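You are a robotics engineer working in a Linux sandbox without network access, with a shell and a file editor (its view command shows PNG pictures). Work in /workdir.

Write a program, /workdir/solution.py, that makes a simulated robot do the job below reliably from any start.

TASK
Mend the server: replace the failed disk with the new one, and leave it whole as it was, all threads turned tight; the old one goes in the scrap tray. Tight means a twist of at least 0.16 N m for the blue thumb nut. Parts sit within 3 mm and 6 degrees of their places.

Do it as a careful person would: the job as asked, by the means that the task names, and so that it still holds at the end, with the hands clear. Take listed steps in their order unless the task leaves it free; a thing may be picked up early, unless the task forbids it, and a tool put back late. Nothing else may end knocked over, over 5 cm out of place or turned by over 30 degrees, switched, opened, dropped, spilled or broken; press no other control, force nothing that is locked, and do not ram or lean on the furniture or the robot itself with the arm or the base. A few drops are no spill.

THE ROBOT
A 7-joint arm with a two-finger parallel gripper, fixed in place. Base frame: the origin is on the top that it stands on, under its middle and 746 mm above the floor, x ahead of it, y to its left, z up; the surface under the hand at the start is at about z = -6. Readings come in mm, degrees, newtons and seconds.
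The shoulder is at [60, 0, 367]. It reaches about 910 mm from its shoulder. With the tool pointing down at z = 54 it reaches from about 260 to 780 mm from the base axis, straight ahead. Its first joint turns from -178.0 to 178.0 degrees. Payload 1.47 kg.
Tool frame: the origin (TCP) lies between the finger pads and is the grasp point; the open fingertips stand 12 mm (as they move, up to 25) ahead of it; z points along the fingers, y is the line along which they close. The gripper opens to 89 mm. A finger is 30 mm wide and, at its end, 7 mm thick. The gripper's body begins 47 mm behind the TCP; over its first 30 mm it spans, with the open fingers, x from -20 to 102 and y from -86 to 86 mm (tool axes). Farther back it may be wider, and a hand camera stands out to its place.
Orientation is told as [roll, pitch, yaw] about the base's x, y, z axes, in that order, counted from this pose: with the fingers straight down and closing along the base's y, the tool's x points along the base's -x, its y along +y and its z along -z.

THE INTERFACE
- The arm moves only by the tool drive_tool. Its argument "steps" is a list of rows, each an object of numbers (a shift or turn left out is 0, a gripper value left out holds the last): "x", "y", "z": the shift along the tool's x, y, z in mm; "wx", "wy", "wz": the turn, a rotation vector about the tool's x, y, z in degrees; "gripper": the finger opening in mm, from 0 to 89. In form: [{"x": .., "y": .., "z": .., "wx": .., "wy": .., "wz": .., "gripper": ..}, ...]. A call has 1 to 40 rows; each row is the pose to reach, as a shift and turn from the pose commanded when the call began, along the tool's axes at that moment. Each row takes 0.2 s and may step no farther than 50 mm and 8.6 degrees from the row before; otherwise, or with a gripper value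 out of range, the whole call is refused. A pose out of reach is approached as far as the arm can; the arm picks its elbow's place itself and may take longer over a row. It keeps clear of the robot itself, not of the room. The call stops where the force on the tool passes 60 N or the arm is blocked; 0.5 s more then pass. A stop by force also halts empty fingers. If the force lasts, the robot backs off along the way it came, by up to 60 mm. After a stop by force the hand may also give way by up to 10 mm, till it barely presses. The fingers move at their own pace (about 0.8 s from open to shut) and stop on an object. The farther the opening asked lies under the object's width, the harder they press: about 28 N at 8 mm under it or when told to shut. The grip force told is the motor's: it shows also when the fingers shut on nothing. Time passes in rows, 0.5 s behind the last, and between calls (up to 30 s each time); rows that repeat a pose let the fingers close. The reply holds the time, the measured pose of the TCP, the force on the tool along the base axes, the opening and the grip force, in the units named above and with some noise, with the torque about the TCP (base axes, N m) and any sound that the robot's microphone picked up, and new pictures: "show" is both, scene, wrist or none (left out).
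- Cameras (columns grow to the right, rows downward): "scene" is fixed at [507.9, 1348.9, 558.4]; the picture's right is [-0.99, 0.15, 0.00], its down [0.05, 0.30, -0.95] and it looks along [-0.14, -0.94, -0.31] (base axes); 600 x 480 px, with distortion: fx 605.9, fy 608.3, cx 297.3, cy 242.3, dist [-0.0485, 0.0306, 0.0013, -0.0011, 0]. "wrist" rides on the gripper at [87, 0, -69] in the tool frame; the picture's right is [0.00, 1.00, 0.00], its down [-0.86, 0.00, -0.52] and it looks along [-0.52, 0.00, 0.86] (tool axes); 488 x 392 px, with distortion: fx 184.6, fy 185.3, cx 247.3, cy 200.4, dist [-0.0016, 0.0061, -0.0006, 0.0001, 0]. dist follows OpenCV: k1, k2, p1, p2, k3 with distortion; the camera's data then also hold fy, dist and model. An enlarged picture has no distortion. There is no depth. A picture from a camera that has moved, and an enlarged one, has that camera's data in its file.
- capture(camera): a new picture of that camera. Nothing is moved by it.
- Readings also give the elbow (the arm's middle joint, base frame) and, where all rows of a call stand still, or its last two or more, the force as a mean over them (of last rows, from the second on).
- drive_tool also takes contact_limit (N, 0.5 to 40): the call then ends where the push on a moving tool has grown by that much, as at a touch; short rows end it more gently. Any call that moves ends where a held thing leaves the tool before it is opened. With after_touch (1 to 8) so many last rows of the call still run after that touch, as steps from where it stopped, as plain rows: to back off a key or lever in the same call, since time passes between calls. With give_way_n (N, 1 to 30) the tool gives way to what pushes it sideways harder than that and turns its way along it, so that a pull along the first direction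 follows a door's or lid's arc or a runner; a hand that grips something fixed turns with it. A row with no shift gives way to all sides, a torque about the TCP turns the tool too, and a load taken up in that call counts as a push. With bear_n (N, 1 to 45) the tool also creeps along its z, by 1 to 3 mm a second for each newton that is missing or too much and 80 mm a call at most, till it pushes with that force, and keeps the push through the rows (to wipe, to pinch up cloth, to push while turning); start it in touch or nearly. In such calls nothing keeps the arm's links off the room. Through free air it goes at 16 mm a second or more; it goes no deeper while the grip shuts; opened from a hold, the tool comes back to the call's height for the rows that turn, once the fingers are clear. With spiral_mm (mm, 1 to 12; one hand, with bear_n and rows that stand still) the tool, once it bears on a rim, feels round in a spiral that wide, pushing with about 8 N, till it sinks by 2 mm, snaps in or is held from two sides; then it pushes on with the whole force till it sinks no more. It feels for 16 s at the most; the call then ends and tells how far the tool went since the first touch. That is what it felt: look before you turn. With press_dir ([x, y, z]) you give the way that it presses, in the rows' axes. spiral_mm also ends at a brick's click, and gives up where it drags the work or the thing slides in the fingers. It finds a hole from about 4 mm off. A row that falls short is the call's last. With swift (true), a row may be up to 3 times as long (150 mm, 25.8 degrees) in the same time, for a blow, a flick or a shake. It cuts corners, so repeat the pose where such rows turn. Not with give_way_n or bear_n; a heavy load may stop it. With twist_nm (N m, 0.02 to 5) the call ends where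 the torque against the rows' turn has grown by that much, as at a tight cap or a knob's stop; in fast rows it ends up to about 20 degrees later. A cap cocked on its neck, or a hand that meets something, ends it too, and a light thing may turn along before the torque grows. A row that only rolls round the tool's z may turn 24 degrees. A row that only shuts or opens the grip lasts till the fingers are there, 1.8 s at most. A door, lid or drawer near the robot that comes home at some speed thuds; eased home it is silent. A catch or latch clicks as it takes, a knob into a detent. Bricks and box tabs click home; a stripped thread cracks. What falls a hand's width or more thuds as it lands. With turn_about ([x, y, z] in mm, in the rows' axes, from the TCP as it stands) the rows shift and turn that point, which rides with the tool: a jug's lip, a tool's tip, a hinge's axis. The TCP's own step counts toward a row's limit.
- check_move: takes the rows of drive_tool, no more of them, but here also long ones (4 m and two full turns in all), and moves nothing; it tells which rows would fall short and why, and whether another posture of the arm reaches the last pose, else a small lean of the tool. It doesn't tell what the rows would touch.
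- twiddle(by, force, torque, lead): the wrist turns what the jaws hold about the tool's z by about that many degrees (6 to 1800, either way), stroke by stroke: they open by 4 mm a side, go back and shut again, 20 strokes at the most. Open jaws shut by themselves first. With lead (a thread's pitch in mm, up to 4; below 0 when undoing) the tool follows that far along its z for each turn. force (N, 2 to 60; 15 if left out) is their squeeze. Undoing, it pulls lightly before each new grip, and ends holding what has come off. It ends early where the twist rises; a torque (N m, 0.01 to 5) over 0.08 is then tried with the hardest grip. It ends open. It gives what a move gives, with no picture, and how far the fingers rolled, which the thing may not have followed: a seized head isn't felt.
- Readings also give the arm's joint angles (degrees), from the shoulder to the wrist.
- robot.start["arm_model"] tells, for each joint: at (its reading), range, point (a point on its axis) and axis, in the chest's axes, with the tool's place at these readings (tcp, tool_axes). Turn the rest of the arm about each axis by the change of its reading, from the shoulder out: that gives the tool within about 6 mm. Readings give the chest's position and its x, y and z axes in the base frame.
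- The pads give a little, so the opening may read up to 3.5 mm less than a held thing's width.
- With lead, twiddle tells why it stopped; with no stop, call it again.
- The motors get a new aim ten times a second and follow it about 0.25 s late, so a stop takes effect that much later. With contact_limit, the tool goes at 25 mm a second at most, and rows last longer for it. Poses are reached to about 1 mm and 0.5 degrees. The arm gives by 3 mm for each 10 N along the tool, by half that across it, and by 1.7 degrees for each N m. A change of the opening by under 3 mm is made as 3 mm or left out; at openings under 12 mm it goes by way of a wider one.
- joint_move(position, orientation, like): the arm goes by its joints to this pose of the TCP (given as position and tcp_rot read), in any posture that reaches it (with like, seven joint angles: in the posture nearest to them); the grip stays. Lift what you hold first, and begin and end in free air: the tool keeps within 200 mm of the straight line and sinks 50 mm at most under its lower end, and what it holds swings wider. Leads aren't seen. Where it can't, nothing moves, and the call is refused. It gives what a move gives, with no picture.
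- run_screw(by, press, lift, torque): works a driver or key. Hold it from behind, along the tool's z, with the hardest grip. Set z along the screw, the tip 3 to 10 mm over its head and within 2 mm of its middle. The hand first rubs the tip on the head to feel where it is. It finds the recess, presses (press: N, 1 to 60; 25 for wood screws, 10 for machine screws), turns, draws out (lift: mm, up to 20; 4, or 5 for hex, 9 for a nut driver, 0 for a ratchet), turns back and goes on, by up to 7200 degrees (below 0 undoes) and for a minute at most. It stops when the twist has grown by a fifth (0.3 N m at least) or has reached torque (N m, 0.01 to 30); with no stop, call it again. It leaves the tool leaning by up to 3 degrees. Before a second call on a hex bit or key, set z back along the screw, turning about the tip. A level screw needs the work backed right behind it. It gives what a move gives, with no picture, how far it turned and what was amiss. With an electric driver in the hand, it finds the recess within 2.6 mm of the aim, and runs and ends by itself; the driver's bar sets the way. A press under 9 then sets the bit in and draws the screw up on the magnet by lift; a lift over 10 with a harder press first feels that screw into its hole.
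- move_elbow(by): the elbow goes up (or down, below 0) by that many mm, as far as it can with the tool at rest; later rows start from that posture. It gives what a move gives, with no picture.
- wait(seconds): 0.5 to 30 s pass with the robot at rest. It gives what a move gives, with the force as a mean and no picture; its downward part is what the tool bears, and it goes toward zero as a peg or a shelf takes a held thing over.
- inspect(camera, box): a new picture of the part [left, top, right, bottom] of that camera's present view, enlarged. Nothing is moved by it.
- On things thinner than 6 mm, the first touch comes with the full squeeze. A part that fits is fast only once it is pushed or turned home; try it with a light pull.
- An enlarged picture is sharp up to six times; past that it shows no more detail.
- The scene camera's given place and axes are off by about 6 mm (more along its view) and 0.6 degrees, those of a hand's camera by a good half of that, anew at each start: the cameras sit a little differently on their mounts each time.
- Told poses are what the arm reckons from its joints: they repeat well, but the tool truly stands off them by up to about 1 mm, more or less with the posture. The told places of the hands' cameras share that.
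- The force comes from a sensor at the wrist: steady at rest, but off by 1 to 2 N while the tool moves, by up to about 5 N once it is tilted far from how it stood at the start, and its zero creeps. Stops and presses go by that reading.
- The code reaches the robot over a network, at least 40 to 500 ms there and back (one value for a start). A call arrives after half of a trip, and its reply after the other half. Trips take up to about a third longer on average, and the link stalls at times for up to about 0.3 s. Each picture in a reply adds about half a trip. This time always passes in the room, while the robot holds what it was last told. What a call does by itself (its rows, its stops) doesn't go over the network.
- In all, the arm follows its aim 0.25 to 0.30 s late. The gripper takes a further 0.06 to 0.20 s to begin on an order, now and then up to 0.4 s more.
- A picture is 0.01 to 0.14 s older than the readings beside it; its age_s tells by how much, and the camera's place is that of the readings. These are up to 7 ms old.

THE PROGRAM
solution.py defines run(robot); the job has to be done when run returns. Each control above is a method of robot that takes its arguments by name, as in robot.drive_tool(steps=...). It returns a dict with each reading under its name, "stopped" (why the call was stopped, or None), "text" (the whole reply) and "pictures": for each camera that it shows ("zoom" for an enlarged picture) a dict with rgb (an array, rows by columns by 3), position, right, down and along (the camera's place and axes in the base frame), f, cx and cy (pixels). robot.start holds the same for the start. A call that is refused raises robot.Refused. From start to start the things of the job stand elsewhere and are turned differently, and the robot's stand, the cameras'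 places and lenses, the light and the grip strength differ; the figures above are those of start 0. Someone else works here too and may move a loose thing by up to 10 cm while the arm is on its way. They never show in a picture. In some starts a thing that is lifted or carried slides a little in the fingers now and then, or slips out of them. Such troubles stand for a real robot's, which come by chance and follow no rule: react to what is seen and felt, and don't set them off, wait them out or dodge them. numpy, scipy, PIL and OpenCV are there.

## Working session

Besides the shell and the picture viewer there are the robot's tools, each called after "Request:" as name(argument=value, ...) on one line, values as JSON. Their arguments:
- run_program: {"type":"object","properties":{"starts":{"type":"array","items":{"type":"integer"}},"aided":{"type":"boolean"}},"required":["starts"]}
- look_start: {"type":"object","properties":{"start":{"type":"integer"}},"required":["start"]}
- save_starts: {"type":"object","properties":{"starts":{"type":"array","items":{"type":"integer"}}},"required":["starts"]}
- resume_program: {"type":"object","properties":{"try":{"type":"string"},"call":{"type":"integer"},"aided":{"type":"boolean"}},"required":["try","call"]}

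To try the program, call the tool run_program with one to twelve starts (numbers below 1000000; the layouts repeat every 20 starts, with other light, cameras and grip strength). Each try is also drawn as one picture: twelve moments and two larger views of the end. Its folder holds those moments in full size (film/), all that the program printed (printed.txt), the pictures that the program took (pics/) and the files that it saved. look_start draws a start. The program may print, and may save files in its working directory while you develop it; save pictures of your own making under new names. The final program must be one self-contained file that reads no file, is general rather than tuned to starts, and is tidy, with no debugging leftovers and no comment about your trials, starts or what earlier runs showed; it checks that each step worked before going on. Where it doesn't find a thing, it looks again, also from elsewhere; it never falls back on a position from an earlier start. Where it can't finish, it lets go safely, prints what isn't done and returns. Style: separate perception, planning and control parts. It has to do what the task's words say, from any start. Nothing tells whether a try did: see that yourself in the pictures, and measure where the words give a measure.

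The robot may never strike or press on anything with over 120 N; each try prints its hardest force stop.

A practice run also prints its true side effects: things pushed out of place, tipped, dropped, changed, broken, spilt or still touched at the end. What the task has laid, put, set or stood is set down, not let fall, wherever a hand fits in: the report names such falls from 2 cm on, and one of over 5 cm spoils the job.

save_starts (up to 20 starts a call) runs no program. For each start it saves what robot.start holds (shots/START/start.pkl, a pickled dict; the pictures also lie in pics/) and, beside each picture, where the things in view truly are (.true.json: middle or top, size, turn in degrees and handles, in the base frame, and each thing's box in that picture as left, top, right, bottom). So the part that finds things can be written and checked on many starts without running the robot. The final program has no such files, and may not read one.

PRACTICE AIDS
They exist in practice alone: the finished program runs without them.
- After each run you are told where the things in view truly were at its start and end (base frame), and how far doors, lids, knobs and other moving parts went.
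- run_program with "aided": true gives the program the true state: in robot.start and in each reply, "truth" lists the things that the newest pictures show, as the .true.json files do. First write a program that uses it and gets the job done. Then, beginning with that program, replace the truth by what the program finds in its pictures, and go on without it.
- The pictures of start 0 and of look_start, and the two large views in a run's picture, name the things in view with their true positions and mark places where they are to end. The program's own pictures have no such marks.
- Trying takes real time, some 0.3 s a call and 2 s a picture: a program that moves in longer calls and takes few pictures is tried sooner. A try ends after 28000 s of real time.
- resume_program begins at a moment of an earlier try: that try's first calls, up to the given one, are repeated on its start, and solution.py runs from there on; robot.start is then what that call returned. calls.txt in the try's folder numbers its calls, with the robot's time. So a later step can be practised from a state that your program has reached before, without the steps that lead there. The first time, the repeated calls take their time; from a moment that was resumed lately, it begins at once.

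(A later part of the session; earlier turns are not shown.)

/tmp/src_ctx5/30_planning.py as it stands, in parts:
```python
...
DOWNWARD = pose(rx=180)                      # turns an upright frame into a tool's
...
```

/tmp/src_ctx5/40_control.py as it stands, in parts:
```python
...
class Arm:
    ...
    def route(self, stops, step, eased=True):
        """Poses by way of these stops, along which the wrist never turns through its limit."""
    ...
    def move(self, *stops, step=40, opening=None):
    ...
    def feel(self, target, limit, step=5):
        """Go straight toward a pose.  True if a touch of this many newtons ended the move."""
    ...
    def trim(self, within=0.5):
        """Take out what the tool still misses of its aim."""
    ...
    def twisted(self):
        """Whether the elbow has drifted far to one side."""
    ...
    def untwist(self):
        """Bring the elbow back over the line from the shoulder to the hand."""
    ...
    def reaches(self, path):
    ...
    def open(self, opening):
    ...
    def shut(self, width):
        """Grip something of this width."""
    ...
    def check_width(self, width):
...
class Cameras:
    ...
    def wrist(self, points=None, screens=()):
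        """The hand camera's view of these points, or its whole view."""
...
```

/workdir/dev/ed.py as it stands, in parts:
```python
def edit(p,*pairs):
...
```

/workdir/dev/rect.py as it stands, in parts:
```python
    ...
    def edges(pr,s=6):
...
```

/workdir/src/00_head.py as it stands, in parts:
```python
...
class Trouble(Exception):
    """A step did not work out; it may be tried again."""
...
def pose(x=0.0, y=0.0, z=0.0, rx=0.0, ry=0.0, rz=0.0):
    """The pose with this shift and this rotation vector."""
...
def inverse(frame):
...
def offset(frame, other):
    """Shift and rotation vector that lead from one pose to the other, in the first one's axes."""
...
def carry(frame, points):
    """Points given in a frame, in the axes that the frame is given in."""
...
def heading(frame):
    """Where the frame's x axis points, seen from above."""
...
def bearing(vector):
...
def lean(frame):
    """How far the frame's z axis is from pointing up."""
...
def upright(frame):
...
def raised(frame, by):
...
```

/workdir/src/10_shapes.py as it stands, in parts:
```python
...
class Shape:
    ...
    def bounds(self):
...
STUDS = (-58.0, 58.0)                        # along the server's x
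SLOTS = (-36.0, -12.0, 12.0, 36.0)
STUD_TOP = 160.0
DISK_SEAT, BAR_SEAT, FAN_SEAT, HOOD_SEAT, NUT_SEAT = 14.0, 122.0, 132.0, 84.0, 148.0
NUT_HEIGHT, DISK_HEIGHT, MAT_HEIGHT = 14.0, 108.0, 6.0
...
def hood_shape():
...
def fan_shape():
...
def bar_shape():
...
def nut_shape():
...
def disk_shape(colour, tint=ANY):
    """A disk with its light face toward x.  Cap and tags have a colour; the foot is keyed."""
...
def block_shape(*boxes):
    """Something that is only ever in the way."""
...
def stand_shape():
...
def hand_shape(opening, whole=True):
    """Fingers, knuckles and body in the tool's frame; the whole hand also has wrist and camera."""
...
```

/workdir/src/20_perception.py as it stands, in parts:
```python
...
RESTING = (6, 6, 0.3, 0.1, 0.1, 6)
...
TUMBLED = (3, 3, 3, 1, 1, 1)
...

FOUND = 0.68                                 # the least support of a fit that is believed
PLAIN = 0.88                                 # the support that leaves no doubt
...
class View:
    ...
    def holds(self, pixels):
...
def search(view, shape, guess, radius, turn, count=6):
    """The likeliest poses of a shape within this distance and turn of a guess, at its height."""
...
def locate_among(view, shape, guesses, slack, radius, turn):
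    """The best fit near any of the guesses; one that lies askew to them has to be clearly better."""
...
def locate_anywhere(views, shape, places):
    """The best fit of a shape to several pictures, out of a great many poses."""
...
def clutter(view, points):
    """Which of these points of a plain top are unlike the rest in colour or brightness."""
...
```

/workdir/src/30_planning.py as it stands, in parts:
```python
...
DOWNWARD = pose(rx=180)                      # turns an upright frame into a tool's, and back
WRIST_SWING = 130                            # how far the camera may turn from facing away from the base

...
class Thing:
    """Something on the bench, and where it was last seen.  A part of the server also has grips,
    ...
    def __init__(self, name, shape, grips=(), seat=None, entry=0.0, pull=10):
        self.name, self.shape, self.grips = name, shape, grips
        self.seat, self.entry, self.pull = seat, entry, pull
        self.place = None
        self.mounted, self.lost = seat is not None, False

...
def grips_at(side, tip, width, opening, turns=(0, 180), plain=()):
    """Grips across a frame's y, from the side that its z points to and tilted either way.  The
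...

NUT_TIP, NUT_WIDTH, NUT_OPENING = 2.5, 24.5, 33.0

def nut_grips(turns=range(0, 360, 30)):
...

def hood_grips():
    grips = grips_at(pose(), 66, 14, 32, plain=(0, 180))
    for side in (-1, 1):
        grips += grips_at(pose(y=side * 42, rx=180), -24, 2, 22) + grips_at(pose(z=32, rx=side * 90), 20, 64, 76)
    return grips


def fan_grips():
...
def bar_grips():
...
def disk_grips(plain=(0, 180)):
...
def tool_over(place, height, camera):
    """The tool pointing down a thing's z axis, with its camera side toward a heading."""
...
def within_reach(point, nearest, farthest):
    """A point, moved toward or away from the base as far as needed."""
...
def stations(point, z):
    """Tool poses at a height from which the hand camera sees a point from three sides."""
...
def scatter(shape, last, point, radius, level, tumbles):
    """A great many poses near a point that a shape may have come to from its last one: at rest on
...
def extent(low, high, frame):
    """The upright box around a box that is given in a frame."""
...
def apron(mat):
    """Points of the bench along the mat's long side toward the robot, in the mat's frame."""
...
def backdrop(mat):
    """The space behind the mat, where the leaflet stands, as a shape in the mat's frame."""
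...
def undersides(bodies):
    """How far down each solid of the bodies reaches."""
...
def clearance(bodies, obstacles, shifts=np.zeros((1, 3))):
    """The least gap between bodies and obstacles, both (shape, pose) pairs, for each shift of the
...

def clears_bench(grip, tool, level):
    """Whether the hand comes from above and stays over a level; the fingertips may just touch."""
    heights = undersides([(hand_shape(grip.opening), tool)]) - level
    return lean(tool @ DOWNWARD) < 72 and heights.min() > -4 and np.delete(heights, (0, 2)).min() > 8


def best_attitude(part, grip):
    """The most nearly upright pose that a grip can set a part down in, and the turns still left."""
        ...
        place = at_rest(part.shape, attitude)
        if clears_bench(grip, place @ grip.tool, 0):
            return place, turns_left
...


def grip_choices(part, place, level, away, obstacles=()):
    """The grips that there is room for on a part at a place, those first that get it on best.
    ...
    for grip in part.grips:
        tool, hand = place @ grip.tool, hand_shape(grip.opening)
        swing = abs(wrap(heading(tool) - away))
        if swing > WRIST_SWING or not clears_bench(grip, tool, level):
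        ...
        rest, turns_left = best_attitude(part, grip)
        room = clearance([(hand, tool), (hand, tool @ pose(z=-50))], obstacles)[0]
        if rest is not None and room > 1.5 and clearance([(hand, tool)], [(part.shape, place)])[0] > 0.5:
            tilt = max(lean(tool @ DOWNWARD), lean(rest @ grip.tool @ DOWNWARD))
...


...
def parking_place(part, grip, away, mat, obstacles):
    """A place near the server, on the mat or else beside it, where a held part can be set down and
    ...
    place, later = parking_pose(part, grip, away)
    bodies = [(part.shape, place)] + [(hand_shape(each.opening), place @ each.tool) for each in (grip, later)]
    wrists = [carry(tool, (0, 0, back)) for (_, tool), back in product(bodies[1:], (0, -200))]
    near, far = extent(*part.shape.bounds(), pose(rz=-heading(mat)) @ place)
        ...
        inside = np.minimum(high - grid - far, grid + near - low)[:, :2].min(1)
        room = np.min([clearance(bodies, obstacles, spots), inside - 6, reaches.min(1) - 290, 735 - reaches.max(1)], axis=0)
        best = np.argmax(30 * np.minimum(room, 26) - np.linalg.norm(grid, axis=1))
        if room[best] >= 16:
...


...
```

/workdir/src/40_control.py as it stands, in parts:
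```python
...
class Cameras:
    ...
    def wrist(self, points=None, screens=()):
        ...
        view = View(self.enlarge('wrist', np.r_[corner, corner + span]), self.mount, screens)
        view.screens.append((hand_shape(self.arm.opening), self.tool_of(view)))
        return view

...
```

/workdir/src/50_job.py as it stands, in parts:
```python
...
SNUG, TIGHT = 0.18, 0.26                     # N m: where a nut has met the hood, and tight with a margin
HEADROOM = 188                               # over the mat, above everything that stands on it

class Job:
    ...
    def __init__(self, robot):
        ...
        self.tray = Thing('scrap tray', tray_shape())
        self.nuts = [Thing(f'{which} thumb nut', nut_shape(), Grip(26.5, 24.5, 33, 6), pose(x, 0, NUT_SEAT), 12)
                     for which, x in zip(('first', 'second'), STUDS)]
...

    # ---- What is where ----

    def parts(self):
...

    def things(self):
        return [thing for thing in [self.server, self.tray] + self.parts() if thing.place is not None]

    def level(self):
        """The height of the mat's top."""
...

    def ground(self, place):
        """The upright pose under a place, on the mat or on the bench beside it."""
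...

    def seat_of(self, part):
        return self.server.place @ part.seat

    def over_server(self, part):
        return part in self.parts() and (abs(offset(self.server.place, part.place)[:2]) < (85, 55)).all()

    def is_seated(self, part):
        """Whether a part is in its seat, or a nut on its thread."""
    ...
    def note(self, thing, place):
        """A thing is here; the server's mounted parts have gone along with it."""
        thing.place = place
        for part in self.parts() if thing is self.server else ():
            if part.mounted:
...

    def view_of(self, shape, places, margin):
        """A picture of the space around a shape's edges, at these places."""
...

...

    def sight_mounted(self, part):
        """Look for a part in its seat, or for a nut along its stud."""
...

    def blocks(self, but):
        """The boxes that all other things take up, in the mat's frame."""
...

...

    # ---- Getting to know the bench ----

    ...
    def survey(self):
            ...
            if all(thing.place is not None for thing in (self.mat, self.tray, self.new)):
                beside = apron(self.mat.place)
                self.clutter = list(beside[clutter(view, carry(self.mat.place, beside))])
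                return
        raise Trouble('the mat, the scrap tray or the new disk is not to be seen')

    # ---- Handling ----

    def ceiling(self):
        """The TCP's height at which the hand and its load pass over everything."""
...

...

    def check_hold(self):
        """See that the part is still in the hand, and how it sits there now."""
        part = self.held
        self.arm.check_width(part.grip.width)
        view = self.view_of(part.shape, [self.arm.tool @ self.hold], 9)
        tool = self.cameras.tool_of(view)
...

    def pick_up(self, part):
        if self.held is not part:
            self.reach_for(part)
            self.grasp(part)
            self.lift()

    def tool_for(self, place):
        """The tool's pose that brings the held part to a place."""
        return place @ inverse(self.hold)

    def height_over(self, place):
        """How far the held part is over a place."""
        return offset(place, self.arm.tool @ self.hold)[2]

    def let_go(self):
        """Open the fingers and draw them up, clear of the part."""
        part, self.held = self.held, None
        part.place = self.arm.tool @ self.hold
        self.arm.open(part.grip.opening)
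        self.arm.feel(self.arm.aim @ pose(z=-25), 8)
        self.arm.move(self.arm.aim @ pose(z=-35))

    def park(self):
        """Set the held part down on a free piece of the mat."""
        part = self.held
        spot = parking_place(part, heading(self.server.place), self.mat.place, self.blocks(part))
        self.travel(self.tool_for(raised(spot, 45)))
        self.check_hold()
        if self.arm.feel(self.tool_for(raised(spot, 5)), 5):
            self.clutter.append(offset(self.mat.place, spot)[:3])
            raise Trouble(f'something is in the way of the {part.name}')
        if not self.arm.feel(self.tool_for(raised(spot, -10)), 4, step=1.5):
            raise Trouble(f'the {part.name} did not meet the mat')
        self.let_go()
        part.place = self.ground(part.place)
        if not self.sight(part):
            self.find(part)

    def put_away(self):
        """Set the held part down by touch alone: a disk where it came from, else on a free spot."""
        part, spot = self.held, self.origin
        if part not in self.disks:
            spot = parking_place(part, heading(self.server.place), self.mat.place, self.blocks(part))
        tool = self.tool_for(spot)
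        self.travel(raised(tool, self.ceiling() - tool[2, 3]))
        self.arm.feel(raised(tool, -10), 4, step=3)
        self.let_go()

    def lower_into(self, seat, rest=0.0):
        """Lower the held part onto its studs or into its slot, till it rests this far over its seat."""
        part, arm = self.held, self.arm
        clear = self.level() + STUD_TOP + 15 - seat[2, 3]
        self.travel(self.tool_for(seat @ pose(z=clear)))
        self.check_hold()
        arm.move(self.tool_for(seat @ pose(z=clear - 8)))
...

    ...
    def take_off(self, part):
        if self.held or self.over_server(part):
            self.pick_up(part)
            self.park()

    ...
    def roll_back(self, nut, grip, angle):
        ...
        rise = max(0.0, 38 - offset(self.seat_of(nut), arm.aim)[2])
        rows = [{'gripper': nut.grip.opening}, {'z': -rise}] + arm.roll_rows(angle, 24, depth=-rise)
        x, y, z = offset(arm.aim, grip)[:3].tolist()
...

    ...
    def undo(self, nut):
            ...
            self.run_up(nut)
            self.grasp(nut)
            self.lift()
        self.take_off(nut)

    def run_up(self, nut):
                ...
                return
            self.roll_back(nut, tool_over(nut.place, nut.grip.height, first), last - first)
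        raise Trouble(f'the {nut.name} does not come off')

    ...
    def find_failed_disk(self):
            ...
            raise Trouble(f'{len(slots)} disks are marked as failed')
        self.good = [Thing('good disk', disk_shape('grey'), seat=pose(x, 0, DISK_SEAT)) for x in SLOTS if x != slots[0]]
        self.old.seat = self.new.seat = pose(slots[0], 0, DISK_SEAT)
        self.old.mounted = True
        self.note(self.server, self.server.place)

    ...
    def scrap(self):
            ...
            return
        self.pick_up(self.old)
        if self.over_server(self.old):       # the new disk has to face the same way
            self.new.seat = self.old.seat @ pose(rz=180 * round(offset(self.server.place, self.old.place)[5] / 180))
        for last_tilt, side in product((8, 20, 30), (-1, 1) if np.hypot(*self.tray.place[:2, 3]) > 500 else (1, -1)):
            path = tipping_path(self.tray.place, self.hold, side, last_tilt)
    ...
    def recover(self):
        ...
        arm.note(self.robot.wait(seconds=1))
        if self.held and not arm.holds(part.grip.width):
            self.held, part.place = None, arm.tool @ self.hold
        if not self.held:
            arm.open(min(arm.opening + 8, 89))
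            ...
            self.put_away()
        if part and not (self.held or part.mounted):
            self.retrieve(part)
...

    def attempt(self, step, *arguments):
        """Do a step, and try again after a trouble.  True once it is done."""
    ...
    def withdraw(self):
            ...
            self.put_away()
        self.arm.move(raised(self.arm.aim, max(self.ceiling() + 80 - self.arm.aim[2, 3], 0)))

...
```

```bash
cd /workdir && cat dev/debug.py dev/x3.py dev/build.sh dev/ed.py dev/sum.py; nproc
```

```text
# ---------------------------------------------------------------- dev only
import pickle as _pk, time as _tm, traceback as _tb
np.set_printoptions(suppress=True, precision=2, linewidth=200)
_G = dict(job=None, n=0, depth=0, rec=[])
def _log(*a):
    j=_G['job']; t=j.arm.reply['time_s'] if j else 0
    with open('log.txt','a') as f: print(f'{t:7.1f}',*a,file=f)
def _rel(p):
    j=_G['job']; c=j.server.place if j and j.server.place is not None else np.eye(4)
    q=inverse(c)@p; return np.r_[q[:3,3].round(1),wrap(heading(q)).round(1),lean(q).round(1)]
def _wrap(cls,name,after=None,before=None):
    f=getattr(cls,name)
    def g(self,*a,**k):
        if before: before(self,*a,**k)
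        try: r=f(self,*a,**k)
        except Exception as e:
            if after: after(self,repr(e),*a,**k)
            raise
        if after: after(self,r,*a,**k)
        return r
    setattr(cls,name,g)
def _sent(s,r,rows,**k):
    q=s.reply; _log('    send',len(rows),{a:round(float(b),1) for a,b in rows[-1].items() if abs(b)>.3},k or '','->',_rel(s.tool),'F',q['force'],'Tz',q['torque'][2],'g',q['grip_width'],'j',*[round(a) for a in q['joint angles']],(q['stopped'] or '').replace('stopped in row','STOP').replace('the force on the tool changed by as much as was asked','touch').replace('the torque grew by the amount asked','twist').split(';')[0][:70],q.get('heard',''))
_wrap(Arm,'send',_sent)
_wrap(Arm,'wiggle',lambda s,r,*a:(_sent(s,r,[{'WIGGLE':1}]),_log('   ',r or '',s.reply['text'].split('chest axes')[-1][60:300].replace('\n','|'))))
_wrap(Arm,'untwist',lambda s,r,*a:_sent(s,r,[{'UNTWIST':1}]))
_wrap(Job,'__init__',lambda s,r,*a:_G.update(job=s))
for _n in [n for n in vars(Job) if not n.startswith('_') and n not in('things','level','seat_of','note_server','view_of','camera_for','ceiling','tool_for','steps','attempt','travel','roll_back','vantage_points','landmark','parts','holds','blocks','goes_well','note','ground','over_server','is_seated','height_over','turns_undone','resting_places','sight','sink','straighten','sight_mounted')]:
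    _wrap(Job,_n,lambda s,r,*a,_n=_n,**k:_log(' !!',_n,r) if isinstance(r,str) else None,lambda s,*a,_n=_n,**k:_log(' >',_n,*[x.name for x in a if isinstance(x,Thing)]))
def _reach(self,path):
    t=self.robot.check_move(steps=self.rows(path)); _log('check',{k:v for k,v in t.items() if k!='truth'}); return _reach0(self,path)
_reach0=Arm.reaches; Arm.reaches=_reach
def _enl(self,camera,box):
    r=self.robot.inspect(camera=camera,box=[int(e) for e in box]); p=r['pictures']['zoom']; _G['n']+=1; _G['truth']=r.get('truth')
    cv2.imwrite(f"v{_G['n']:03d}.png",p['rgb'][:,:,::-1]); p=dict(p); p['n']=_G['n']; return p
Cameras.enlarge=_enl
def _vi(s,r,picture,*a,**k): s.meta={a:b for a,b in picture.items() if a!='rgb'}
_wrap(View,'__init__',_vi)
def _name(shape):
    j=_G['job']
    for t in [j.server,j.mat,j.tray,j.hood,j.fan,j.bar,j.old,j.new]+j.nuts+j.good:
        if t.shape is shape: return t.name
    return 'hood' if shape.aliases else 'stud'
def _fitlog(fn):
    f=globals()[fn]
    def g(view,*a,**k):
        _G['depth']+=1; t=_tm.time()
        try: r=f(view,*a,**k)
        finally: _G['depth']-=1
        if not _G['depth']:
            nm=_name(a[0]) if isinstance(a[0],Shape) else 'hood'; rest=a[1:] if isinstance(a[0],Shape) else a
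            _log('   ',fn,f"v{view.meta['n']:03d}",nm,'sup %.2f'%r.support,'at',_rel(r.pose),'d',offset(rest[0][0] if isinstance(rest[0],list) else rest[0],r.pose),'%.1fs'%(_tm.time()-t))
            rec=dict(fn=fn,meta=view.meta,camera=view.camera,name=nm,args=rest,kw=k,pose=r.pose,support=r.support,server=_G['job'].server.place,held=getattr(_G['job'].held,'name',None),truth=_G.get('truth'),
                screens=[(s.solids,p) for s,p in view.screens if s is not a[0]])
            with open('fits.pkl','ab') as o: _pk.dump(rec,o)
        return r
    globals()[fn]=g
for _n in ('locate','locate_hood','locate_held','locate_among'):
    if _n in globals(): _fitlog(_n)
_cal=calibrate
def calibrate(*a):
    r=_cal(*a); _log('calibrate',offset(np.eye(4),r[0]),offset(np.eye(4),upright(r[1])),lean(r[1]),r[2]); return r
_run=run
def run(robot):
    try: _run(robot)
    except Exception: _log(_tb.format_exc()); print(_tb.format_exc()[-600:])
    _log('end'); print('t',_G['job'].arm.reply['time_s'])

# ---- experiment: forced drops
_X=dict(rng=None,at=None,done=set(),k=0)
FIRST=None
def _order(j,part):
    back=j.new.mounted
    return {j.hood:7 if back else 0,j.fan:6 if back else 1,j.bar:5 if back else 2,j.old:3,j.new:4}.get(part)
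def _arm_drop(j,r,part,*a):
    if _X['rng'] is None:
        _X['rng']=np.random.default_rng(int(abs(j.robot.start['pictures']['scene']['position'][0])*10)); _X['first']=_X['rng'].integers(0,6) if FIRST is None else _X['rng'].choice(FIRST)
    k=_order(j,part); _X['at']=None
    if k is not None and k>=_X['first'] and k not in _X['done']:
        _X['done'].add(k); _X['at']=j.arm.reply['time_s']+_X['rng'].uniform(4,11)+(3 if k==3 else 0); _log('DROP armed',k,_X['at'])
_wrap(Job,'grasp',_arm_drop)
_send1=Arm.send
def _send2(self,rows,**k):
    if _X['at'] is not None and _G['job'].held:
        t=self.reply['time_s']+0.3; last=np.zeros(3)
        for i,row in enumerate(rows):
            p=np.array([row.get(a,0) for a in 'xyz']); t+=max(0.2,np.linalg.norm(p-last)/25 if 'contact_limit' in k else 0); last=p
            if t>_X['at']:
                _X['at']=None; w=self.opening
                rows=[dict(r) for r in rows[:i+3]]; rows[i]['gripper']=min(w+16,89)
                try: _send1(self,rows,**k)
                except Trouble: pass
                self.note(self.robot.wait(seconds=0.5))
                _send1(self,[{'gripper':max(w-12,0)}]); _X['fresh']=True
                raise Trouble('FORCED: the held thing left the tool')
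    return _send1(self,rows,**k)
Arm.send=_send2
def _snap(j,part):
    if not _X.pop('fresh',0): return
    point,camera=j.ground(part.place)[:3,3],outward(part.place); out=[]
    for swing in (0,60,-60):
        try: j.travel(lookout(point,j.ceiling()-j.level()+100,camera+swing),opening=89)
        except Trouble: continue
        v=j.view_of(part.shape,[j.ground(part.place)],130); out.append(dict(meta=v.meta,camera=v.camera,screens=[(s.solids,p) for s,p in v.screens if s is not part.shape]))
    _X['k']+=1; _log('SNAP',_X['k'],part.name,[o['meta']['n'] for o in out])
    _pk.dump(dict(name=part.name,views=out,last=part.place,truth=_G.get('truth'),places={t.name:t.place for t in j.things()+[j.mat]},seat=j.seat_of(part)),open(f'drop{_X["k"]}.pkl','wb'))
    j.goes_well(j.straighten)
_wrap(Job,'retrieve',None,_snap)
def _attempt(self,step,*a):
    self.in_work=None
    for _ in range(3):
        self.goes_well(self.straighten)
        if self.goes_well(step,*a): return True
        if not self.goes_well(self.recover): return False
    return False
Job.attempt=_attempt
#!/bin/bash
# build.sh [final] ; extra dev files may follow "dev"
cd /workdir
if [ "$1" = final ]; then cat src/*.py > solution.py; else cat src/*.py dev/debug.py "${@:2}" > solution.py; fi
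python3 -c "import solution" && wc -l solution.py
def edit(p,*pairs):
    s=open(p).read()
    for t in pairs:
        assert t[0] in s,t[0]
        if len(t)==2: s=s.replace(*t)
        else:
            i=s.index(t[0]); j=s.index(t[1],i); s=s[:i]+t[2]+s[j:]
    open(p,'w').write(s)
H,S,P,L,C,J=['/workdir/src/'+n+'.py' for n in ('00_head','10_shapes','20_perception','30_planning','40_control','50_job')]
import sys,re,glob
for run in sorted(glob.glob(f'runs/{sys.argv[1]}*'),key=lambda r:int(r.split('start')[1])):
    L=open(run+'/log.txt').read().split('\n'); tq=[];on=False;weak=[];wig=[];tr=[];part='';snd=[];slide=[]
    for i,l in enumerate(L):
        m=re.search(r'> (?:grasp|pick_up) (.*)',l)
        if m: part=m.group(1)[:6]
        if '> tighten' in l: on=True; tq.append([])
        elif on and 'send' in l:
            if "'gripper': 33" in l or 'send 1 ' not in l: on=False
            elif 'wz' in l: tq[-1].append(round(100*float(re.search(r"Tz (\S+)",l).group(1))))
        m=re.search(r'locate\w* v(\d+) (.*) sup (\S+)',l)
        if m and float(m.group(3))<0.78: weak.append(f'v{int(m.group(1))}:{m.group(2)[:6]}={m.group(3)}')
        if 'locate_held' in l:
            d=[float(x) for x in re.search(r' d \[(.*)\]',l).group(1).split()]
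            if max(map(abs,d))>2.5: slide.append(f"v{int(m.group(1))}:{part}{[round(x) for x in d]}".replace(' ',''))
        if 'WIGGLE' in l: wig.append(part)
        if '!!' in l and '!!' not in L[i-1]: tr.append(f"L{i+1} {l.split()[0]}s {l.split('!!')[1][:100]} ({part})")
        if 'send' in l and re.search('thud|crack|pop|snap|click',l): snd.append(re.search('thud|crack|pop|snap|click',l).group(0)+':'+part[:3])
    print('==',run[5:],'untwist',sum('UNTWIST' in l for l in L),'wig',*wig,'| snd',*snd)
    print('   tq',*[f'{len(t)}:{t[-3:]}'.replace(' ','') for t in tq],'| weak',*weak[:14],'| slide' if slide else '',*slide)
    for t in tr[:8]: print('   ',t)
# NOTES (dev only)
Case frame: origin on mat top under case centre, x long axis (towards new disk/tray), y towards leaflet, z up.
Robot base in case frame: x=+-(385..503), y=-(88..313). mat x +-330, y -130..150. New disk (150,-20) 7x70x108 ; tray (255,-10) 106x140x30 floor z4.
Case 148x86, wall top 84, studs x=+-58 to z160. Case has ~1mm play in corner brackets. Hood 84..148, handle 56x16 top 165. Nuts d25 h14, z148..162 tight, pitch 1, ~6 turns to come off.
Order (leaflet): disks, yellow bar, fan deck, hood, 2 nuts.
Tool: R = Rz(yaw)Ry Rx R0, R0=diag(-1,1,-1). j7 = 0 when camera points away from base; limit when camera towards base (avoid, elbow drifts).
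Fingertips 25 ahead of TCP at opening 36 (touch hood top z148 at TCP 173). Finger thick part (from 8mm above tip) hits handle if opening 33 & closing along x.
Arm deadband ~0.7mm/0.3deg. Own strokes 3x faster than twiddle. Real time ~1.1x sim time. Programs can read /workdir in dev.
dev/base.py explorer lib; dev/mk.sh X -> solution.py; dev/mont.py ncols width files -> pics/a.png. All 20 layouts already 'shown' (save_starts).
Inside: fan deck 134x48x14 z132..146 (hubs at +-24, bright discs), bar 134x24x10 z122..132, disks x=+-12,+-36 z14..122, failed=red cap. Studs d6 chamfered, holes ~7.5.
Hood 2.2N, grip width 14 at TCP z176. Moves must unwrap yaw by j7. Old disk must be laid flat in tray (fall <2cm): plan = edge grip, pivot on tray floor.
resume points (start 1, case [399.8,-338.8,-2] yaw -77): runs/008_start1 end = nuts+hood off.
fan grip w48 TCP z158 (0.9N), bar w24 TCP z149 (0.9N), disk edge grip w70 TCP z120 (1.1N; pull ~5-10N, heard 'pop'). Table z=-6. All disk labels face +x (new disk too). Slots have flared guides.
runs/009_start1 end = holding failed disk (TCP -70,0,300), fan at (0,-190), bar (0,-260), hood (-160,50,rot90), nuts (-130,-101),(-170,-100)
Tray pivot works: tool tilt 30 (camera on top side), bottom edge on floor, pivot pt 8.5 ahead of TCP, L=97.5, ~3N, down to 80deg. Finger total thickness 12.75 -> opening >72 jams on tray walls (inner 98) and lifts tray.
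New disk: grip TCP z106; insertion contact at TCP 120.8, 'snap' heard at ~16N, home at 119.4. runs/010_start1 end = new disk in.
Start 1 has random slips (hood slipped out once at lift). Bar/fan go on studs fine with 1mm offset. runs/011_start1 call 429 = bar+fan back, hood just gripped on mat.
Without hood, nut slid down the stud w/o engaging thread.
Replays (resume) are NOT deterministic unless cached; slips seen right at lift-off (fan, hood stayed near place).
2
```

```bash
cd /workdir && for r in runs/022_start* runs/021_start*; do echo -n "$r: "; grep -E "locate\w* v[0-9]+ (failed|new) disk" $r/log.txt | python3 -c "
import sys,re
o=[]
for l in sys.stdin:
    m=re.search(r'(locate\w*) v\d+ (\w+) disk sup (\S+) at \[(.*?)\]',l); v=[float(x) for x in m.group(4).split()]
    if v[4]<20: o.append(m.group(2)[0]+('H' if 'held' in m.group(1) else '')+':'+str(abs(round(v[3]/180))%2))
print(*o)"; done; ls runs | tail -30 | tr '\n' ' '; df -h /workdir | tail -1
```

```text
runs/022_start20: n:1 f:1 f:1 f:1 fH:1 n:1 n:1 n:1 nH:1 nH:1 n:1
runs/022_start21: n:0 f:1 f:0 f:0 fH:0 n:0 n:0 n:0 nH:0 nH:0 n:0
runs/022_start22: n:1 f:1 f:1 f:1 fH:1 n:1 n:1 n:1 nH:1 nH:1 n:1
runs/022_start23: n:1 f:1 f:1 f:1 fH:1 n:1 n:1 n:1 nH:1 nH:1 n:1
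runs/022_start24: n:0 f:0 f:0 f:0 fH:0 n:0 n:0 n:0 nH:0 nH:0 n:0
runs/022_start25: n:1 f:1 f:1 f:1 fH:1 n:1 n:1 n:1 nH:1 nH:1 n:1
runs/022_start26: n:1 f:1 f:1 f:1 fH:1 n:1 n:1 n:1 nH:1 nH:1 n:1
runs/022_start27: n:0 f:0 f:0 f:0 fH:0 n:0 n:0 n:0 nH:0 nH:0 n:0
runs/022_start28: n:0 f:1 f:0 f:0 fH:0 n:0 n:0 n:0 nH:0 nH:0 n:0
runs/022_start29: n:1 f:1 f:1 f:1 fH:1 n:1 n:1 n:1 nH:1 nH:1 n:1
runs/022_start30: n:1 f:1 f:1 f:1 fH:1 n:1 n:1 n:1 nH:1 nH:1 n:1
runs/022_start31: n:1 f:1 f:1 f:1 f:1 f:1 f:1 f:1 fH:1 n:1 n:1 n:1 nH:1 nH:1 n:1
runs/021_start10: n:1 f:1 f:1 fH:1 n:1 n:1 nH:1 nH:1 n:1
runs/021_start11: n:1 f:1 f:1 fH:1 n:1 n:1 nH:1 nH:1 n:1
runs/021_start12: n:1 f:1 f:1 fH:1 n:1 n:1 nH:1 nH:1 n:1
runs/021_start13: n:0 f:0 f:0 fH:0 n:0 n:0 nH:0 nH:0 n:0
runs/021_start14: n:0 f:0 f:0 fH:0 n:0 n:0 nH:0 nH:0 n:0
runs/021_start15: n:1 f:1 f:1 fH:1 n:1 n:1 nH:1 nH:1 n:1
runs/021_start16: n:1 f:1 f:1 fH:1 n:1 n:1 nH:1 nH:1 n:1
runs/021_start17: n:1 f:1 f:1 fH:1 n:1 n:1 nH:1 nH:1 n:1
runs/021_start18: n:1 f:1 f:1 fH:1 n:1 n:1 nH:1 nH:1 n:1
runs/021_start19: n:1 f:1 f:1 fH:1 n:1 n:1 nH:1 nH:1 n:1
runs/021_start5: n:1 f:1 f:1 fH:1 n:1 n:1 nH:1 nH:1 n:1
runs/021_start6: n:1 f:1 f:1 fH:1 n:1 n:1 nH:1 nH:1 n:1
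021_start17 021_start18 021_start19 021_start5 021_start6 022_start20 022_start21 022_start22 022_start23 022_start24 022_start25 022_start26 022_start27 022_start28 022_start29 022_start30 022_start31 023_start0 023_start1 023_start10 023_start11 023_start2 023_start3 023_start4 023_start5 023_start6 023_start7 023_start8 023_start9 024_start0 /dev/vda        252G  4.2G   77G   6% /
```

```bash
cd /workdir && cat > /tmp/e.py <<'EOF'
exec(open('/workdir/dev/ed.py').read())
edit(C,("hand_shape(self.arm.opening), self","hand_shape(self.arm.opening, whole=False), self"))
edit(L,("NUT_TIP, NUT_WIDTH","def hood_grips",'''def nut_grips():
    turns = range(0, 360, 30)
    return grips_at(pose(), 2.5, 24.5, 33, turns, plain=turns)


'''),
("def clears_bench","def best_attitude",'''def approach(grip, place):
    """The hand in a grip on a part at a place, and on its way there, as (shape, pose) pairs."""
    return [(hand_shape(grip.opening), place @ grip.tool @ pose(z=-back)) for back in (0, STAND_OFF)]


def clears_bench(grip, place, level):
    """Whether the hand comes from above and stays over a level; the fingertips may just touch."""
    heights = undersides(approach(grip, place)[:1]) - level
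    return lean(place @ grip.tool @ DOWNWARD) < 72 and heights.min() > -4 and np.delete(heights, (0, 2)).min() > 8


'''),
("clears_bench(grip, place @ grip.tool, 0)","clears_bench(grip, place, 0)"),
("        tool, hand = place @ grip.tool, hand_shape(grip.opening)\n","        tool, hands = place @ grip.tool, approach(grip, place)\n"),
("clears_bench(grip, tool, level):\n            continue","clears_bench(grip, place, level):\n            continue"),
("clearance([(hand, tool), (hand, tool @ pose(z=-50))], obstacles)","clearance(hands, obstacles)"),
("clearance([(hand, tool)], [(part","clearance(hands[:1], [(part"),
("    bodies = [(part.shape, place)] + [(hand_shape(each.opening), place @ each.tool) for each in (grip, later)]\n    wrists = [carry(tool, (0, 0, back)) for (_, tool), back in product(bodies[1:], (0, -200))]",
 "    bodies = [(part.shape, place)] + approach(grip, place) + approach(later, place)\n    wrists = [carry(tool, (0, 0, back)) for (_, tool), back in product(bodies[1:], (0, -150))]"),
("        room = np.min([clearance(bodies, obstacles, spots), inside - 6, reaches.min(1) - 290, 735 - reaches.max(1)], axis=0)\n",
 "        room = np.min([clearance(bodies, obstacles, spots), inside - 6, reaches.min(1) - 290, 735 - reaches.max(1)], 0)\n"),
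("WRIST_SWING = 130 ","STAND_OFF = 50                               # how far from a grip the hand's approach begins\nWRIST_SWING = 130 "),
)
edit(J,
("        self.nuts = [Thing(","    # ---- What is where",'''        self.stand = Thing('stand of the new disk', stand_shape())
        self.nuts = [Thing(f'{which} thumb nut', nut_shape(), nut_grips(), pose(x, 0, NUT_SEAT), entry=12, pull=6)
                     for which, x in zip(('first', 'second'), STUDS)]
        self.hood = Thing('hood', hood_shape(), hood_grips(), pose(z=HOOD_SEAT), entry=14)
        self.fan = Thing('fan deck', fan_shape(), fan_grips(), pose(z=FAN_SEAT), entry=28)
        self.bar = Thing('clamp bar', bar_shape(), bar_grips(), pose(z=BAR_SEAT), entry=38)
        self.old = Thing('failed disk', disk_shape('red', (1, 0, 0)), disk_grips(), entry=70, pull=40)
        self.new = Thing('new disk', disk_shape('deep green', (0, 1, 0)), disk_grips(), entry=70, pull=40)
        self.good = [Thing('good disk', disk_shape('grey'), seat=pose(x, 0, DISK_SEAT)) for x in SLOTS]
        self.covers, self.disks = [self.hood, self.fan, self.bar], [self.old, self.new]
        self.taken = []                      # (shape, pose) of spaces that something else takes up
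        self.held, self.hold = None, None    # the part in the hand, and its pose in the tool's frame
        self.in_work = self.grip = self.origin = None        # the part last taken, how, and where from

'''),
("        return [thing for thing in [self.server, self.tray] + self.parts() if thing.place is not None]\n",
 '''        """All things whose place is known."""
        everything = [self.server, self.tray, self.stand] + self.parts()
        return [thing for thing in everything if thing.place is not None and not thing.lost]

    def obstacles(self, part):
        """What the hand has to keep clear of while it handles a part."""
        return [(thing.shape, thing.place) for thing in self.things() if thing is not part] + self.taken
'''),
("    def ground(self, place):","    def seat_of",'''    def ground(self, point):
        """The height of the mat, or of the bench beside it, under a point."""
        beside = abs(carry(inverse(self.mat.place), point)) > self.mat.shape.bounds()[1]
        return self.level() - MAT_HEIGHT * beside[:2].any()

'''),
("(abs(offset(self.server.place, part.place)[:2]) < (85, 55)).all()","(abs(carry(inverse(self.server.place), part.middle())[:2]) < (85, 55)).all()"),
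("        thing.place = place\n        for part","        thing.place, thing.lost = place, False\n        for part"),
("    def view_of(self","    def sight_mounted",'''    def looks_of(self, thing):
        """The shape that a thing is known by, and where on it that sits: the closed server by its hood."""
        closed = thing is self.server and self.hood.mounted
        return (self.hood.shape, self.hood.seat) if closed else (thing.shape, np.eye(4))

    def view_of(self, shape, places, margin):
        """A picture of the space around a shape's edges, at these places."""
        if self.held:
            self.held.place = self.arm.tool @ self.hold
        points = np.vstack([carry(place, shape.edges[:, :3]) + (x, y, 0)
                            for place, x, y in product(places, (-margin, margin), (-margin, margin))])
        screens = [(thing.shape, thing.place) for thing in self.things()]
        if not shape.period:                 # keep a nut from being taken for its twin
            screens += [(nut.shape, nut.place @ np.diag([1.7, 1.7, 1.7, 1])) for nut in self.nuts if not nut.lost]
        return self.cameras.wrist(points, screens)

    def sight(self, thing, guesses=None, slack=None, radius=8, turn=6):
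        """Look for a thing near its place or near guesses, from where the hand is.  True if found."""
        shape, shift = self.looks_of(thing)
        guesses = [guess @ shift for guess in guesses or [thing.place]]
        slack = slack or (RESTING if lean(guesses[0]) < 1 else TUMBLED)
        fit = locate_among(self.view_of(shape, guesses, max(radius, 8)), shape, guesses, slack, radius, turn)
        if fit.support >= FOUND:
            self.note(thing, fit.pose @ inverse(shift))
        return fit.support >= FOUND

'''),
("    def blocks(self, but):","    # ---- Getting to know",'''    def look_down_on(self, thing):
        """Bring the hand over a thing."""
        top = extent(*thing.shape.bounds(), thing.place)[1][2]
        tool = tool_over(pose(*within_reach(thing.middle(), 290, 720)[:2]), top + 85, heading(self.server.place))
        self.travel(self.overhead(tool), thing.grips[0].opening if thing.grips and not self.held else None)

    def find(self, thing):
        """Go over a thing and measure its place; look further if it has been moved."""
        if thing.mounted:
            self.find(self.server)
            if thing is self.hood or self.sight_mounted(thing):
                return
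        for _ in range(3):
            if not thing.lost:
                self.look_down_on(thing)
                if self.sight(thing):
                    return
            self.hunt(thing)
            if lean(thing.place) > 1:
                return
        raise Trouble(f'the {thing.name} cannot be made out')

    def haunts(self, thing):
        """Where a lost thing may be, likeliest first: points, and how far around them."""
        shape, shift = self.looks_of(thing)
        last, top = carry(thing.place @ shift, shape.middle()), carry(self.server.place, (0, 0, NUT_SEAT))
        if thing in self.parts() and np.hypot(*(last - top)[:2]) < 130 and last[2] > top[2] - 100:
            yield top, 60
        below = np.r_[last[:2], self.level() + shift[2, 3] + 20]
        yield below, 170
        for turn in range(0, 360, 90):
            yield below + carry(pose(rz=heading(self.server.place) + turn), (260, 0, 0)), 190

    def look_round(self, thing, point, radius, last):
        """The best fit of a thing near a point, to pictures from three sides."""
        shape, shift = self.looks_of(thing)
        middle, views = shape.middle(), []
        for tool in stations(point, self.ceiling(DOWNWARD)):
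            self.travel(tool, None if self.held else 89)
            views.append(self.view_of(shape, [pose(*point, rz=turn) @ pose(*-middle) for turn in (0, 90)], radius + 20))
        places = scatter(shape, last, point, radius, self.level() + shift[2, 3], tumbles=thing in self.parts())
        return locate_anywhere(views, shape, places)

    def hunt(self, thing):
        """Search for a thing that is not where it was: in its seat, near by, and then all round."""
        shape, shift = self.looks_of(thing)
        thing.lost, thing.mounted = True, False
        if thing.seat is not None and self.over_server(thing):
            self.look_down_on(self.server)
            if self.sight_mounted(thing) and self.is_seated(thing):
                thing.mounted = True
                return
            thing.lost = True
        for point, radius in self.haunts(thing):
            fit = self.look_round(thing, point, radius, thing.place @ shift)
            if fit.support >= LIKELY:
                fit = self.look_round(thing, carry(fit.pose, shape.middle()), 20, fit.pose)
                if fit.support >= FOUND:
                    self.note(thing, (upright(fit.pose) if lean(fit.pose) < 2 else fit.pose) @ inverse(shift))
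                    thing.mounted = self.is_seated(thing)
                    return self.straighten()
        raise Trouble(f'the {thing.name} is not to be seen')

'''),
("                beside = apron(self.mat.place)\n","                return\n        raise Trouble('the mat,",'''                mat, beside = self.mat.place, apron(self.mat.place)
                litter = [(x, y, 10, 10, 0, 100) for x, y, _ in beside[clutter(view, carry(mat, beside))]]
                self.taken = [(backdrop(mat), mat), (block_shape(*litter), mat)]
                self.stand.place = self.new.place
'''),
("    def ceiling(self):","    def check_hold",'''    def ceiling(self, tool):
        """The TCP's height at which the hand, turned like this, and its load pass over everything."""
        bodies = [(hand_shape(36), tool)] + ([(self.held.shape, tool @ self.hold)] if self.held else [])
        tops = [extent(*thing.shape.bounds(), thing.place)[1][2] for thing in self.things() if thing is not self.held]
        unseen = self.level() + SERVER_HEIGHT + DISK_HEIGHT * any(part.lost for part in self.parts())
        return max(tops + [unseen]) + HEADROOM + tool[2, 3] - undersides(bodies).min()

    def overhead(self, tool):
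        """A tool pose, raised into free air."""
        return raised(tool, max(self.ceiling(tool) - tool[2, 3], 0))

    def travel(self, target, opening=None):
        """Go to a pose by way of free air, and feel the way down to it."""
        arm, here = self.arm, self.arm.aim
        height = max(map(self.ceiling, [here] + arm.route([target], 100)))
        if np.hypot(*(target - here)[:2, 3]) < 10 and np.linalg.norm(offset(here, target)[3:]) < 10:
            height = min(height, here[2, 3])
        elif here[2, 3] < height - 3:
            arm.move(raised(here, height - here[2, 3]), step=30)
        descent = height - target[2, 3] if height > target[2, 3] + 3 else 0
        above = raised(target, descent)
        if abs(offset(arm.aim, above)).max() > 1 or abs((opening or arm.opening) - arm.opening) > 3:
            arm.move(above, step=30 if self.held else 45, opening=opening)
        if descent and arm.feel(target, 8):
            raise Trouble('something is in the way of the hand')

    def straighten(self):
        """Give the arm its natural posture again, in free air and with an empty hand."""
        if self.arm.twisted() and not self.held:
            point = (self.arm.aim if self.server.place is None else self.server.place)[:2, 3]
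            self.travel(tool_over(pose(*point), max(self.ceiling(DOWNWARD) + 70, self.arm.aim[2, 3]), bearing(point)))
            self.arm.untwist()

    def choose_grip(self, part):
        """The best grip that there is room and reach for; those that have failed come last."""
        middle, obstacles = part.middle(), [] if part.mounted else self.obstacles(part)
        grips = grip_choices(part, part.place, self.ground(middle), bearing(middle), obstacles)
        for grip in sorted(grips, key=lambda grip: sum(grip is other for other in part.failed_grips)):
            if (grip.plain or not part.mounted) and self.arm.reaches([tool for _, tool in approach(grip, part.place)]):
                return grip
        raise Trouble(f'there is no way to grip the {part.name}')

    def stays(self, part, within):
        """Look again whether a part is still where it was just seen, and keep the grip aimed at it."""
        middle, tool = part.middle(), part.place @ self.grip.tool
        if not self.sight(part):
            return False
        self.grip = min(part.grips, key=lambda grip: abs(offset(tool, part.place @ grip.tool)).sum())
        return np.linalg.norm(part.middle() - middle) < within

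    def reach_for(self, part, camera=None):
        """Put the open fingers round a part, after a last look from close by.  A nut can be
        gripped with the camera toward a given heading."""
        arm = self.arm
        for _ in range(4):
            self.find(part)
            if camera is None:
                self.grip = self.choose_grip(part)
            else:
                part.place = part.place @ pose(rz=camera - heading(part.place))
                self.grip = next(grip for grip in part.grips if grip.plain)
            self.travel(part.place @ self.grip.tool @ pose(z=-STAND_OFF), self.grip.opening)
            if not self.stays(part, 6):
                continue
            if not arm.feel(part.place @ self.grip.tool @ pose(z=-STAND_OFF / 2), 6):
                arm.trim()
                if not self.stays(part, 2):
                    continue
                tool = part.place @ self.grip.tool
                if not arm.feel(tool, 5, step=3) or offset(arm.tool, tool)[2] < 2:
                    return
            part.failed_grips.append(self.grip)
            raise Trouble(f'the fingers met something on their way to the {part.name}')
        raise Trouble(f'the {part.name} does not stay in its place')

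    def grasp(self, part):
        """Shut the fingers on a part and lift it."""
        self.arm.shut(self.grip.width)
        self.held, self.hold = part, inverse(self.arm.tool) @ part.place
        self.in_work, self.origin = part, part.place
        self.lift()
        part.failed_grips.clear()

    def lift(self):
        """Draw the held part straight up, out of whatever guides it."""
        part, arm = self.held, self.arm
        part.place = arm.tool @ self.hold
        clear = self.level() + (STUD_TOP + 12 if self.over_server(part) else 40)
        rise = max(clear - undersides([(part.shape, part.place)]).min(), 20)
        start, mounted, part.mounted = arm.aim, part.mounted, False
        if arm.feel(raised(start, 10), part.pull, step=2.5) or arm.feel(raised(start, rise), 10):
            arm.move(start, step=5)
            self.let_go()
            part.mounted = mounted
            part.failed_grips.append(self.grip)
            raise Trouble(f'the {part.name} is stuck')
        self.check_hold()

'''),
("self.arm.check_width(part.grip.width)\n        view","self.arm.check_width(self.grip.width)\n        view"),
("    def pick_up(self, part):","    def tool_for",'''    def pick_up(self, part):
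        """Take a part in a plain grip.  One that allows none is first set down in a better way."""
        for _ in range(5):
            if self.held is not part:
                self.reach_for(part)
                self.grasp(part)
            if self.grip.plain:
                return
            self.park()
        raise Trouble(f'the {part.name} cannot be turned upright')

'''),
("        return offset(place, self.arm.tool @ self.hold)[2]\n","        return (self.arm.tool @ self.hold - place)[2, 3]\n"),
("    def let_go(self):","        clear = self.level() + STUD_TOP + 15",'''    def let_go(self):
        """Open the fingers and draw them back, clear of the part."""
        arm, part, self.held = self.arm, self.held, None
        part.place = arm.tool @ self.hold
        arm.open(self.grip.opening)
        arm.feel(arm.aim @ pose(z=-STAND_OFF / 2), 8)
        arm.move(raised(arm.aim @ pose(z=-STAND_OFF / 2), 10))

    def free_spot(self):
        part = self.held
        return parking_place(part, self.grip, heading(self.server.place), self.mat.place, self.obstacles(part))

    def park(self):
        """Set the held part down on a free piece of the mat, as nearly upright as its grip allows."""
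        arm, part, spot = self.arm, self.held, self.free_spot()
        self.travel(self.overhead(self.tool_for(spot)))
        blocked = arm.feel(self.tool_for(raised(spot, 45)), 8)
        if not blocked:
            self.check_hold()
        if blocked or arm.feel(self.tool_for(raised(spot, 5)), 5):
            self.taken.append((part.shape, spot))
            raise Trouble(f'something is in the way of the {part.name}')
        if not arm.feel(self.tool_for(raised(spot, -10)), 4, step=1.5):
            raise Trouble(f'the {part.name} did not meet the mat')
        self.let_go()
        part.place = spot
        if not self.sight(part):
            self.find(part)

    def put_away(self):
        """Set the held part down by touch alone: a disk where it came from, else on a free spot."""
        tool = self.tool_for(self.origin if self.held in self.disks else self.free_spot())
        self.travel(self.overhead(tool))
        self.arm.feel(raised(tool, -10), 4, step=3)
        self.let_go()

    def lower_into(self, seat, rest=0.0):
        """Lower the held part onto its studs or into its slot, till it rests this far over its seat."""
        part, arm = self.held, self.arm
        seat = seat @ pose(rz=-heading(self.grip.tool))
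'''),
("        if self.held or self.over_server(part):\n            self.pick_up","        if self.held or part.lost or self.over_server(part):\n            self.pick_up"),
("            self.grasp(nut)\n            self.lift()\n","            self.grasp(nut)\n"),
("        self.good = [Thing('good disk', disk_shape('grey'), seat=pose(x, 0, DISK_SEAT)) for x in SLOTS if x != slots[0]]\n        self.old.seat = self.new.seat = pose(slots[0], 0, DISK_SEAT)\n",
 "        self.old.seat = self.new.seat = self.good.pop(SLOTS.index(slots[0])).seat\n"),
("        self.pick_up(self.old)\n        if self.over_server","        for last_tilt",'''        if self.old.mounted:                 # the new disk will have to face the same way
            self.reach_for(self.old)
            self.new.grips = disk_grips(plain=[round(heading(self.grip.tool)) % 360])
            self.grasp(self.old)
        self.pick_up(self.old)
'''),
("        if self.held and not arm.holds(part.grip.width):\n            self.held, part.place = None, arm.tool @ self.hold\n",
 "        if self.held and not arm.holds(self.grip.width):\n            self.held, part.place, part.lost = None, arm.tool @ self.hold, True\n"),
("        if part and not (self.held or part.mounted):","    def attempt",'''        if part and not part.mounted:
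            self.retrieve(part)

    def retrieve(self, part):
        """Take up a part that has got away, and set it down upright; a disk stays in the hand."""
        if not self.held:
            self.find(part)
            part.mounted = self.is_seated(part)
        if not (part.mounted and part in self.nuts):
            self.pick_up(part)
            if part not in self.disks:
                self.park()

'''),
("self.arm.move(raised(self.arm.aim, max(self.ceiling() + 80 - self.arm.aim[2, 3], 0)))","self.arm.move(raised(self.overhead(self.arm.aim), 50))"),
("HEADROOM = 188                               # over the mat, above everything that stands on it","SERVER_HEIGHT, HEADROOM = 165.0, 23.0"),
)
s=open(J).read()
s=s.replace("nut.grip.height","self.grip.tool[2, 3]").replace("nut.grip.","self.grip.")
open(J,'w').write(s)
edit(L,("        self.place = None\n        self.mounted","        self.place, self.failed_grips = None, []\n        self.mounted"))
edit(P,("FOUND = 0.68 ","LIKELY = 0.5                                 # the support of a fit that is worth a closer look\nFOUND = 0.68 "),("# the least support of a fit that is believed","# the least support that is believed"))
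EOF
python3 /tmp/e.py && grep -n "\.grip\.\|ground(\|ceiling(\|clutter\|blocks" src/50_job.py | grep -v "self.grip\.\(width\|opening\|tool\)" ; awk 'length>120' src/*.py; cat dev/t13.py dev/t13.sh | head -70
```

```text
49:    def ground(self, point):
145:        for tool in stations(point, self.ceiling(DOWNWARD)):
222:                litter = [(x, y, 10, 10, 0, 100) for x, y, _ in beside[clutter(view, carry(mat, beside))]]
230:    def ceiling(self, tool):
239:        return raised(tool, max(self.ceiling(tool) - tool[2, 3], 0))
260:            self.travel(tool_over(pose(*point), max(self.ceiling(DOWNWARD) + 70, self.arm.aim[2, 3]), bearing(point)))
266:        grips = grip_choices(part, part.place, self.ground(middle), bearing(middle), obstacles)
345:            if self.grip.plain:
            if self.height_over(seat) < height or not self.arm.feel(self.tool_for(seat @ pose(z=height - beyond)), 5, step):
__name__='x'
exec(open('/workdir/dev/drops.py').read()); exec(open('/workdir/dev/hunt_src.py').read())
cv2.setNumThreads(1)
def one(d):
    t=true_of(d); S=d['places']['server']; views=[rview(v) for v in d['views']]; shape=SH[d['name']](); t0=time.time()
    P,sc=locate_anywhere(views,shape,scatter(shape,pose(*d['last'][:2,3],S[2,3]-2),190,S))
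    f=finish(views,shape,P); c=carry(f.pose,shape.middle()); tilt=np.degrees(np.arccos(f.pose[2,2].clip(-1,1)))
    if t and np.linalg.norm(c-t['centre'])<4.5 and abs(tilt-t['tilt'])<4: return f"ok {d['id'][3:]}{d['name'][0]}={f.support:.2f}"
    return f"{d['id']} {d['name'][:6]} {time.time()-t0:.0f}s sup {f.support:.2f} err {(c-t['centre']).round() if t else None} tilt {tilt:.0f} {t and t['tilt']}"
import multiprocessing as mp,os
D=[d for d in drops('023') if len(sys.argv)==1 or d['id'][3:] in sys.argv[1:]]
k=1 if os.fork()==0 else 0
for d in D[k::2]: print(one(d),flush=True)
if not k: os.wait()
OMP_NUM_THREADS=1 python3 /workdir/dev/t13.py "$@" | sort -V > /tmp/o.txt; grep ^ok /tmp/o.txt | cut -c4- | tr '\n' ' '; echo; grep -v ^ok /tmp/o.txt
```

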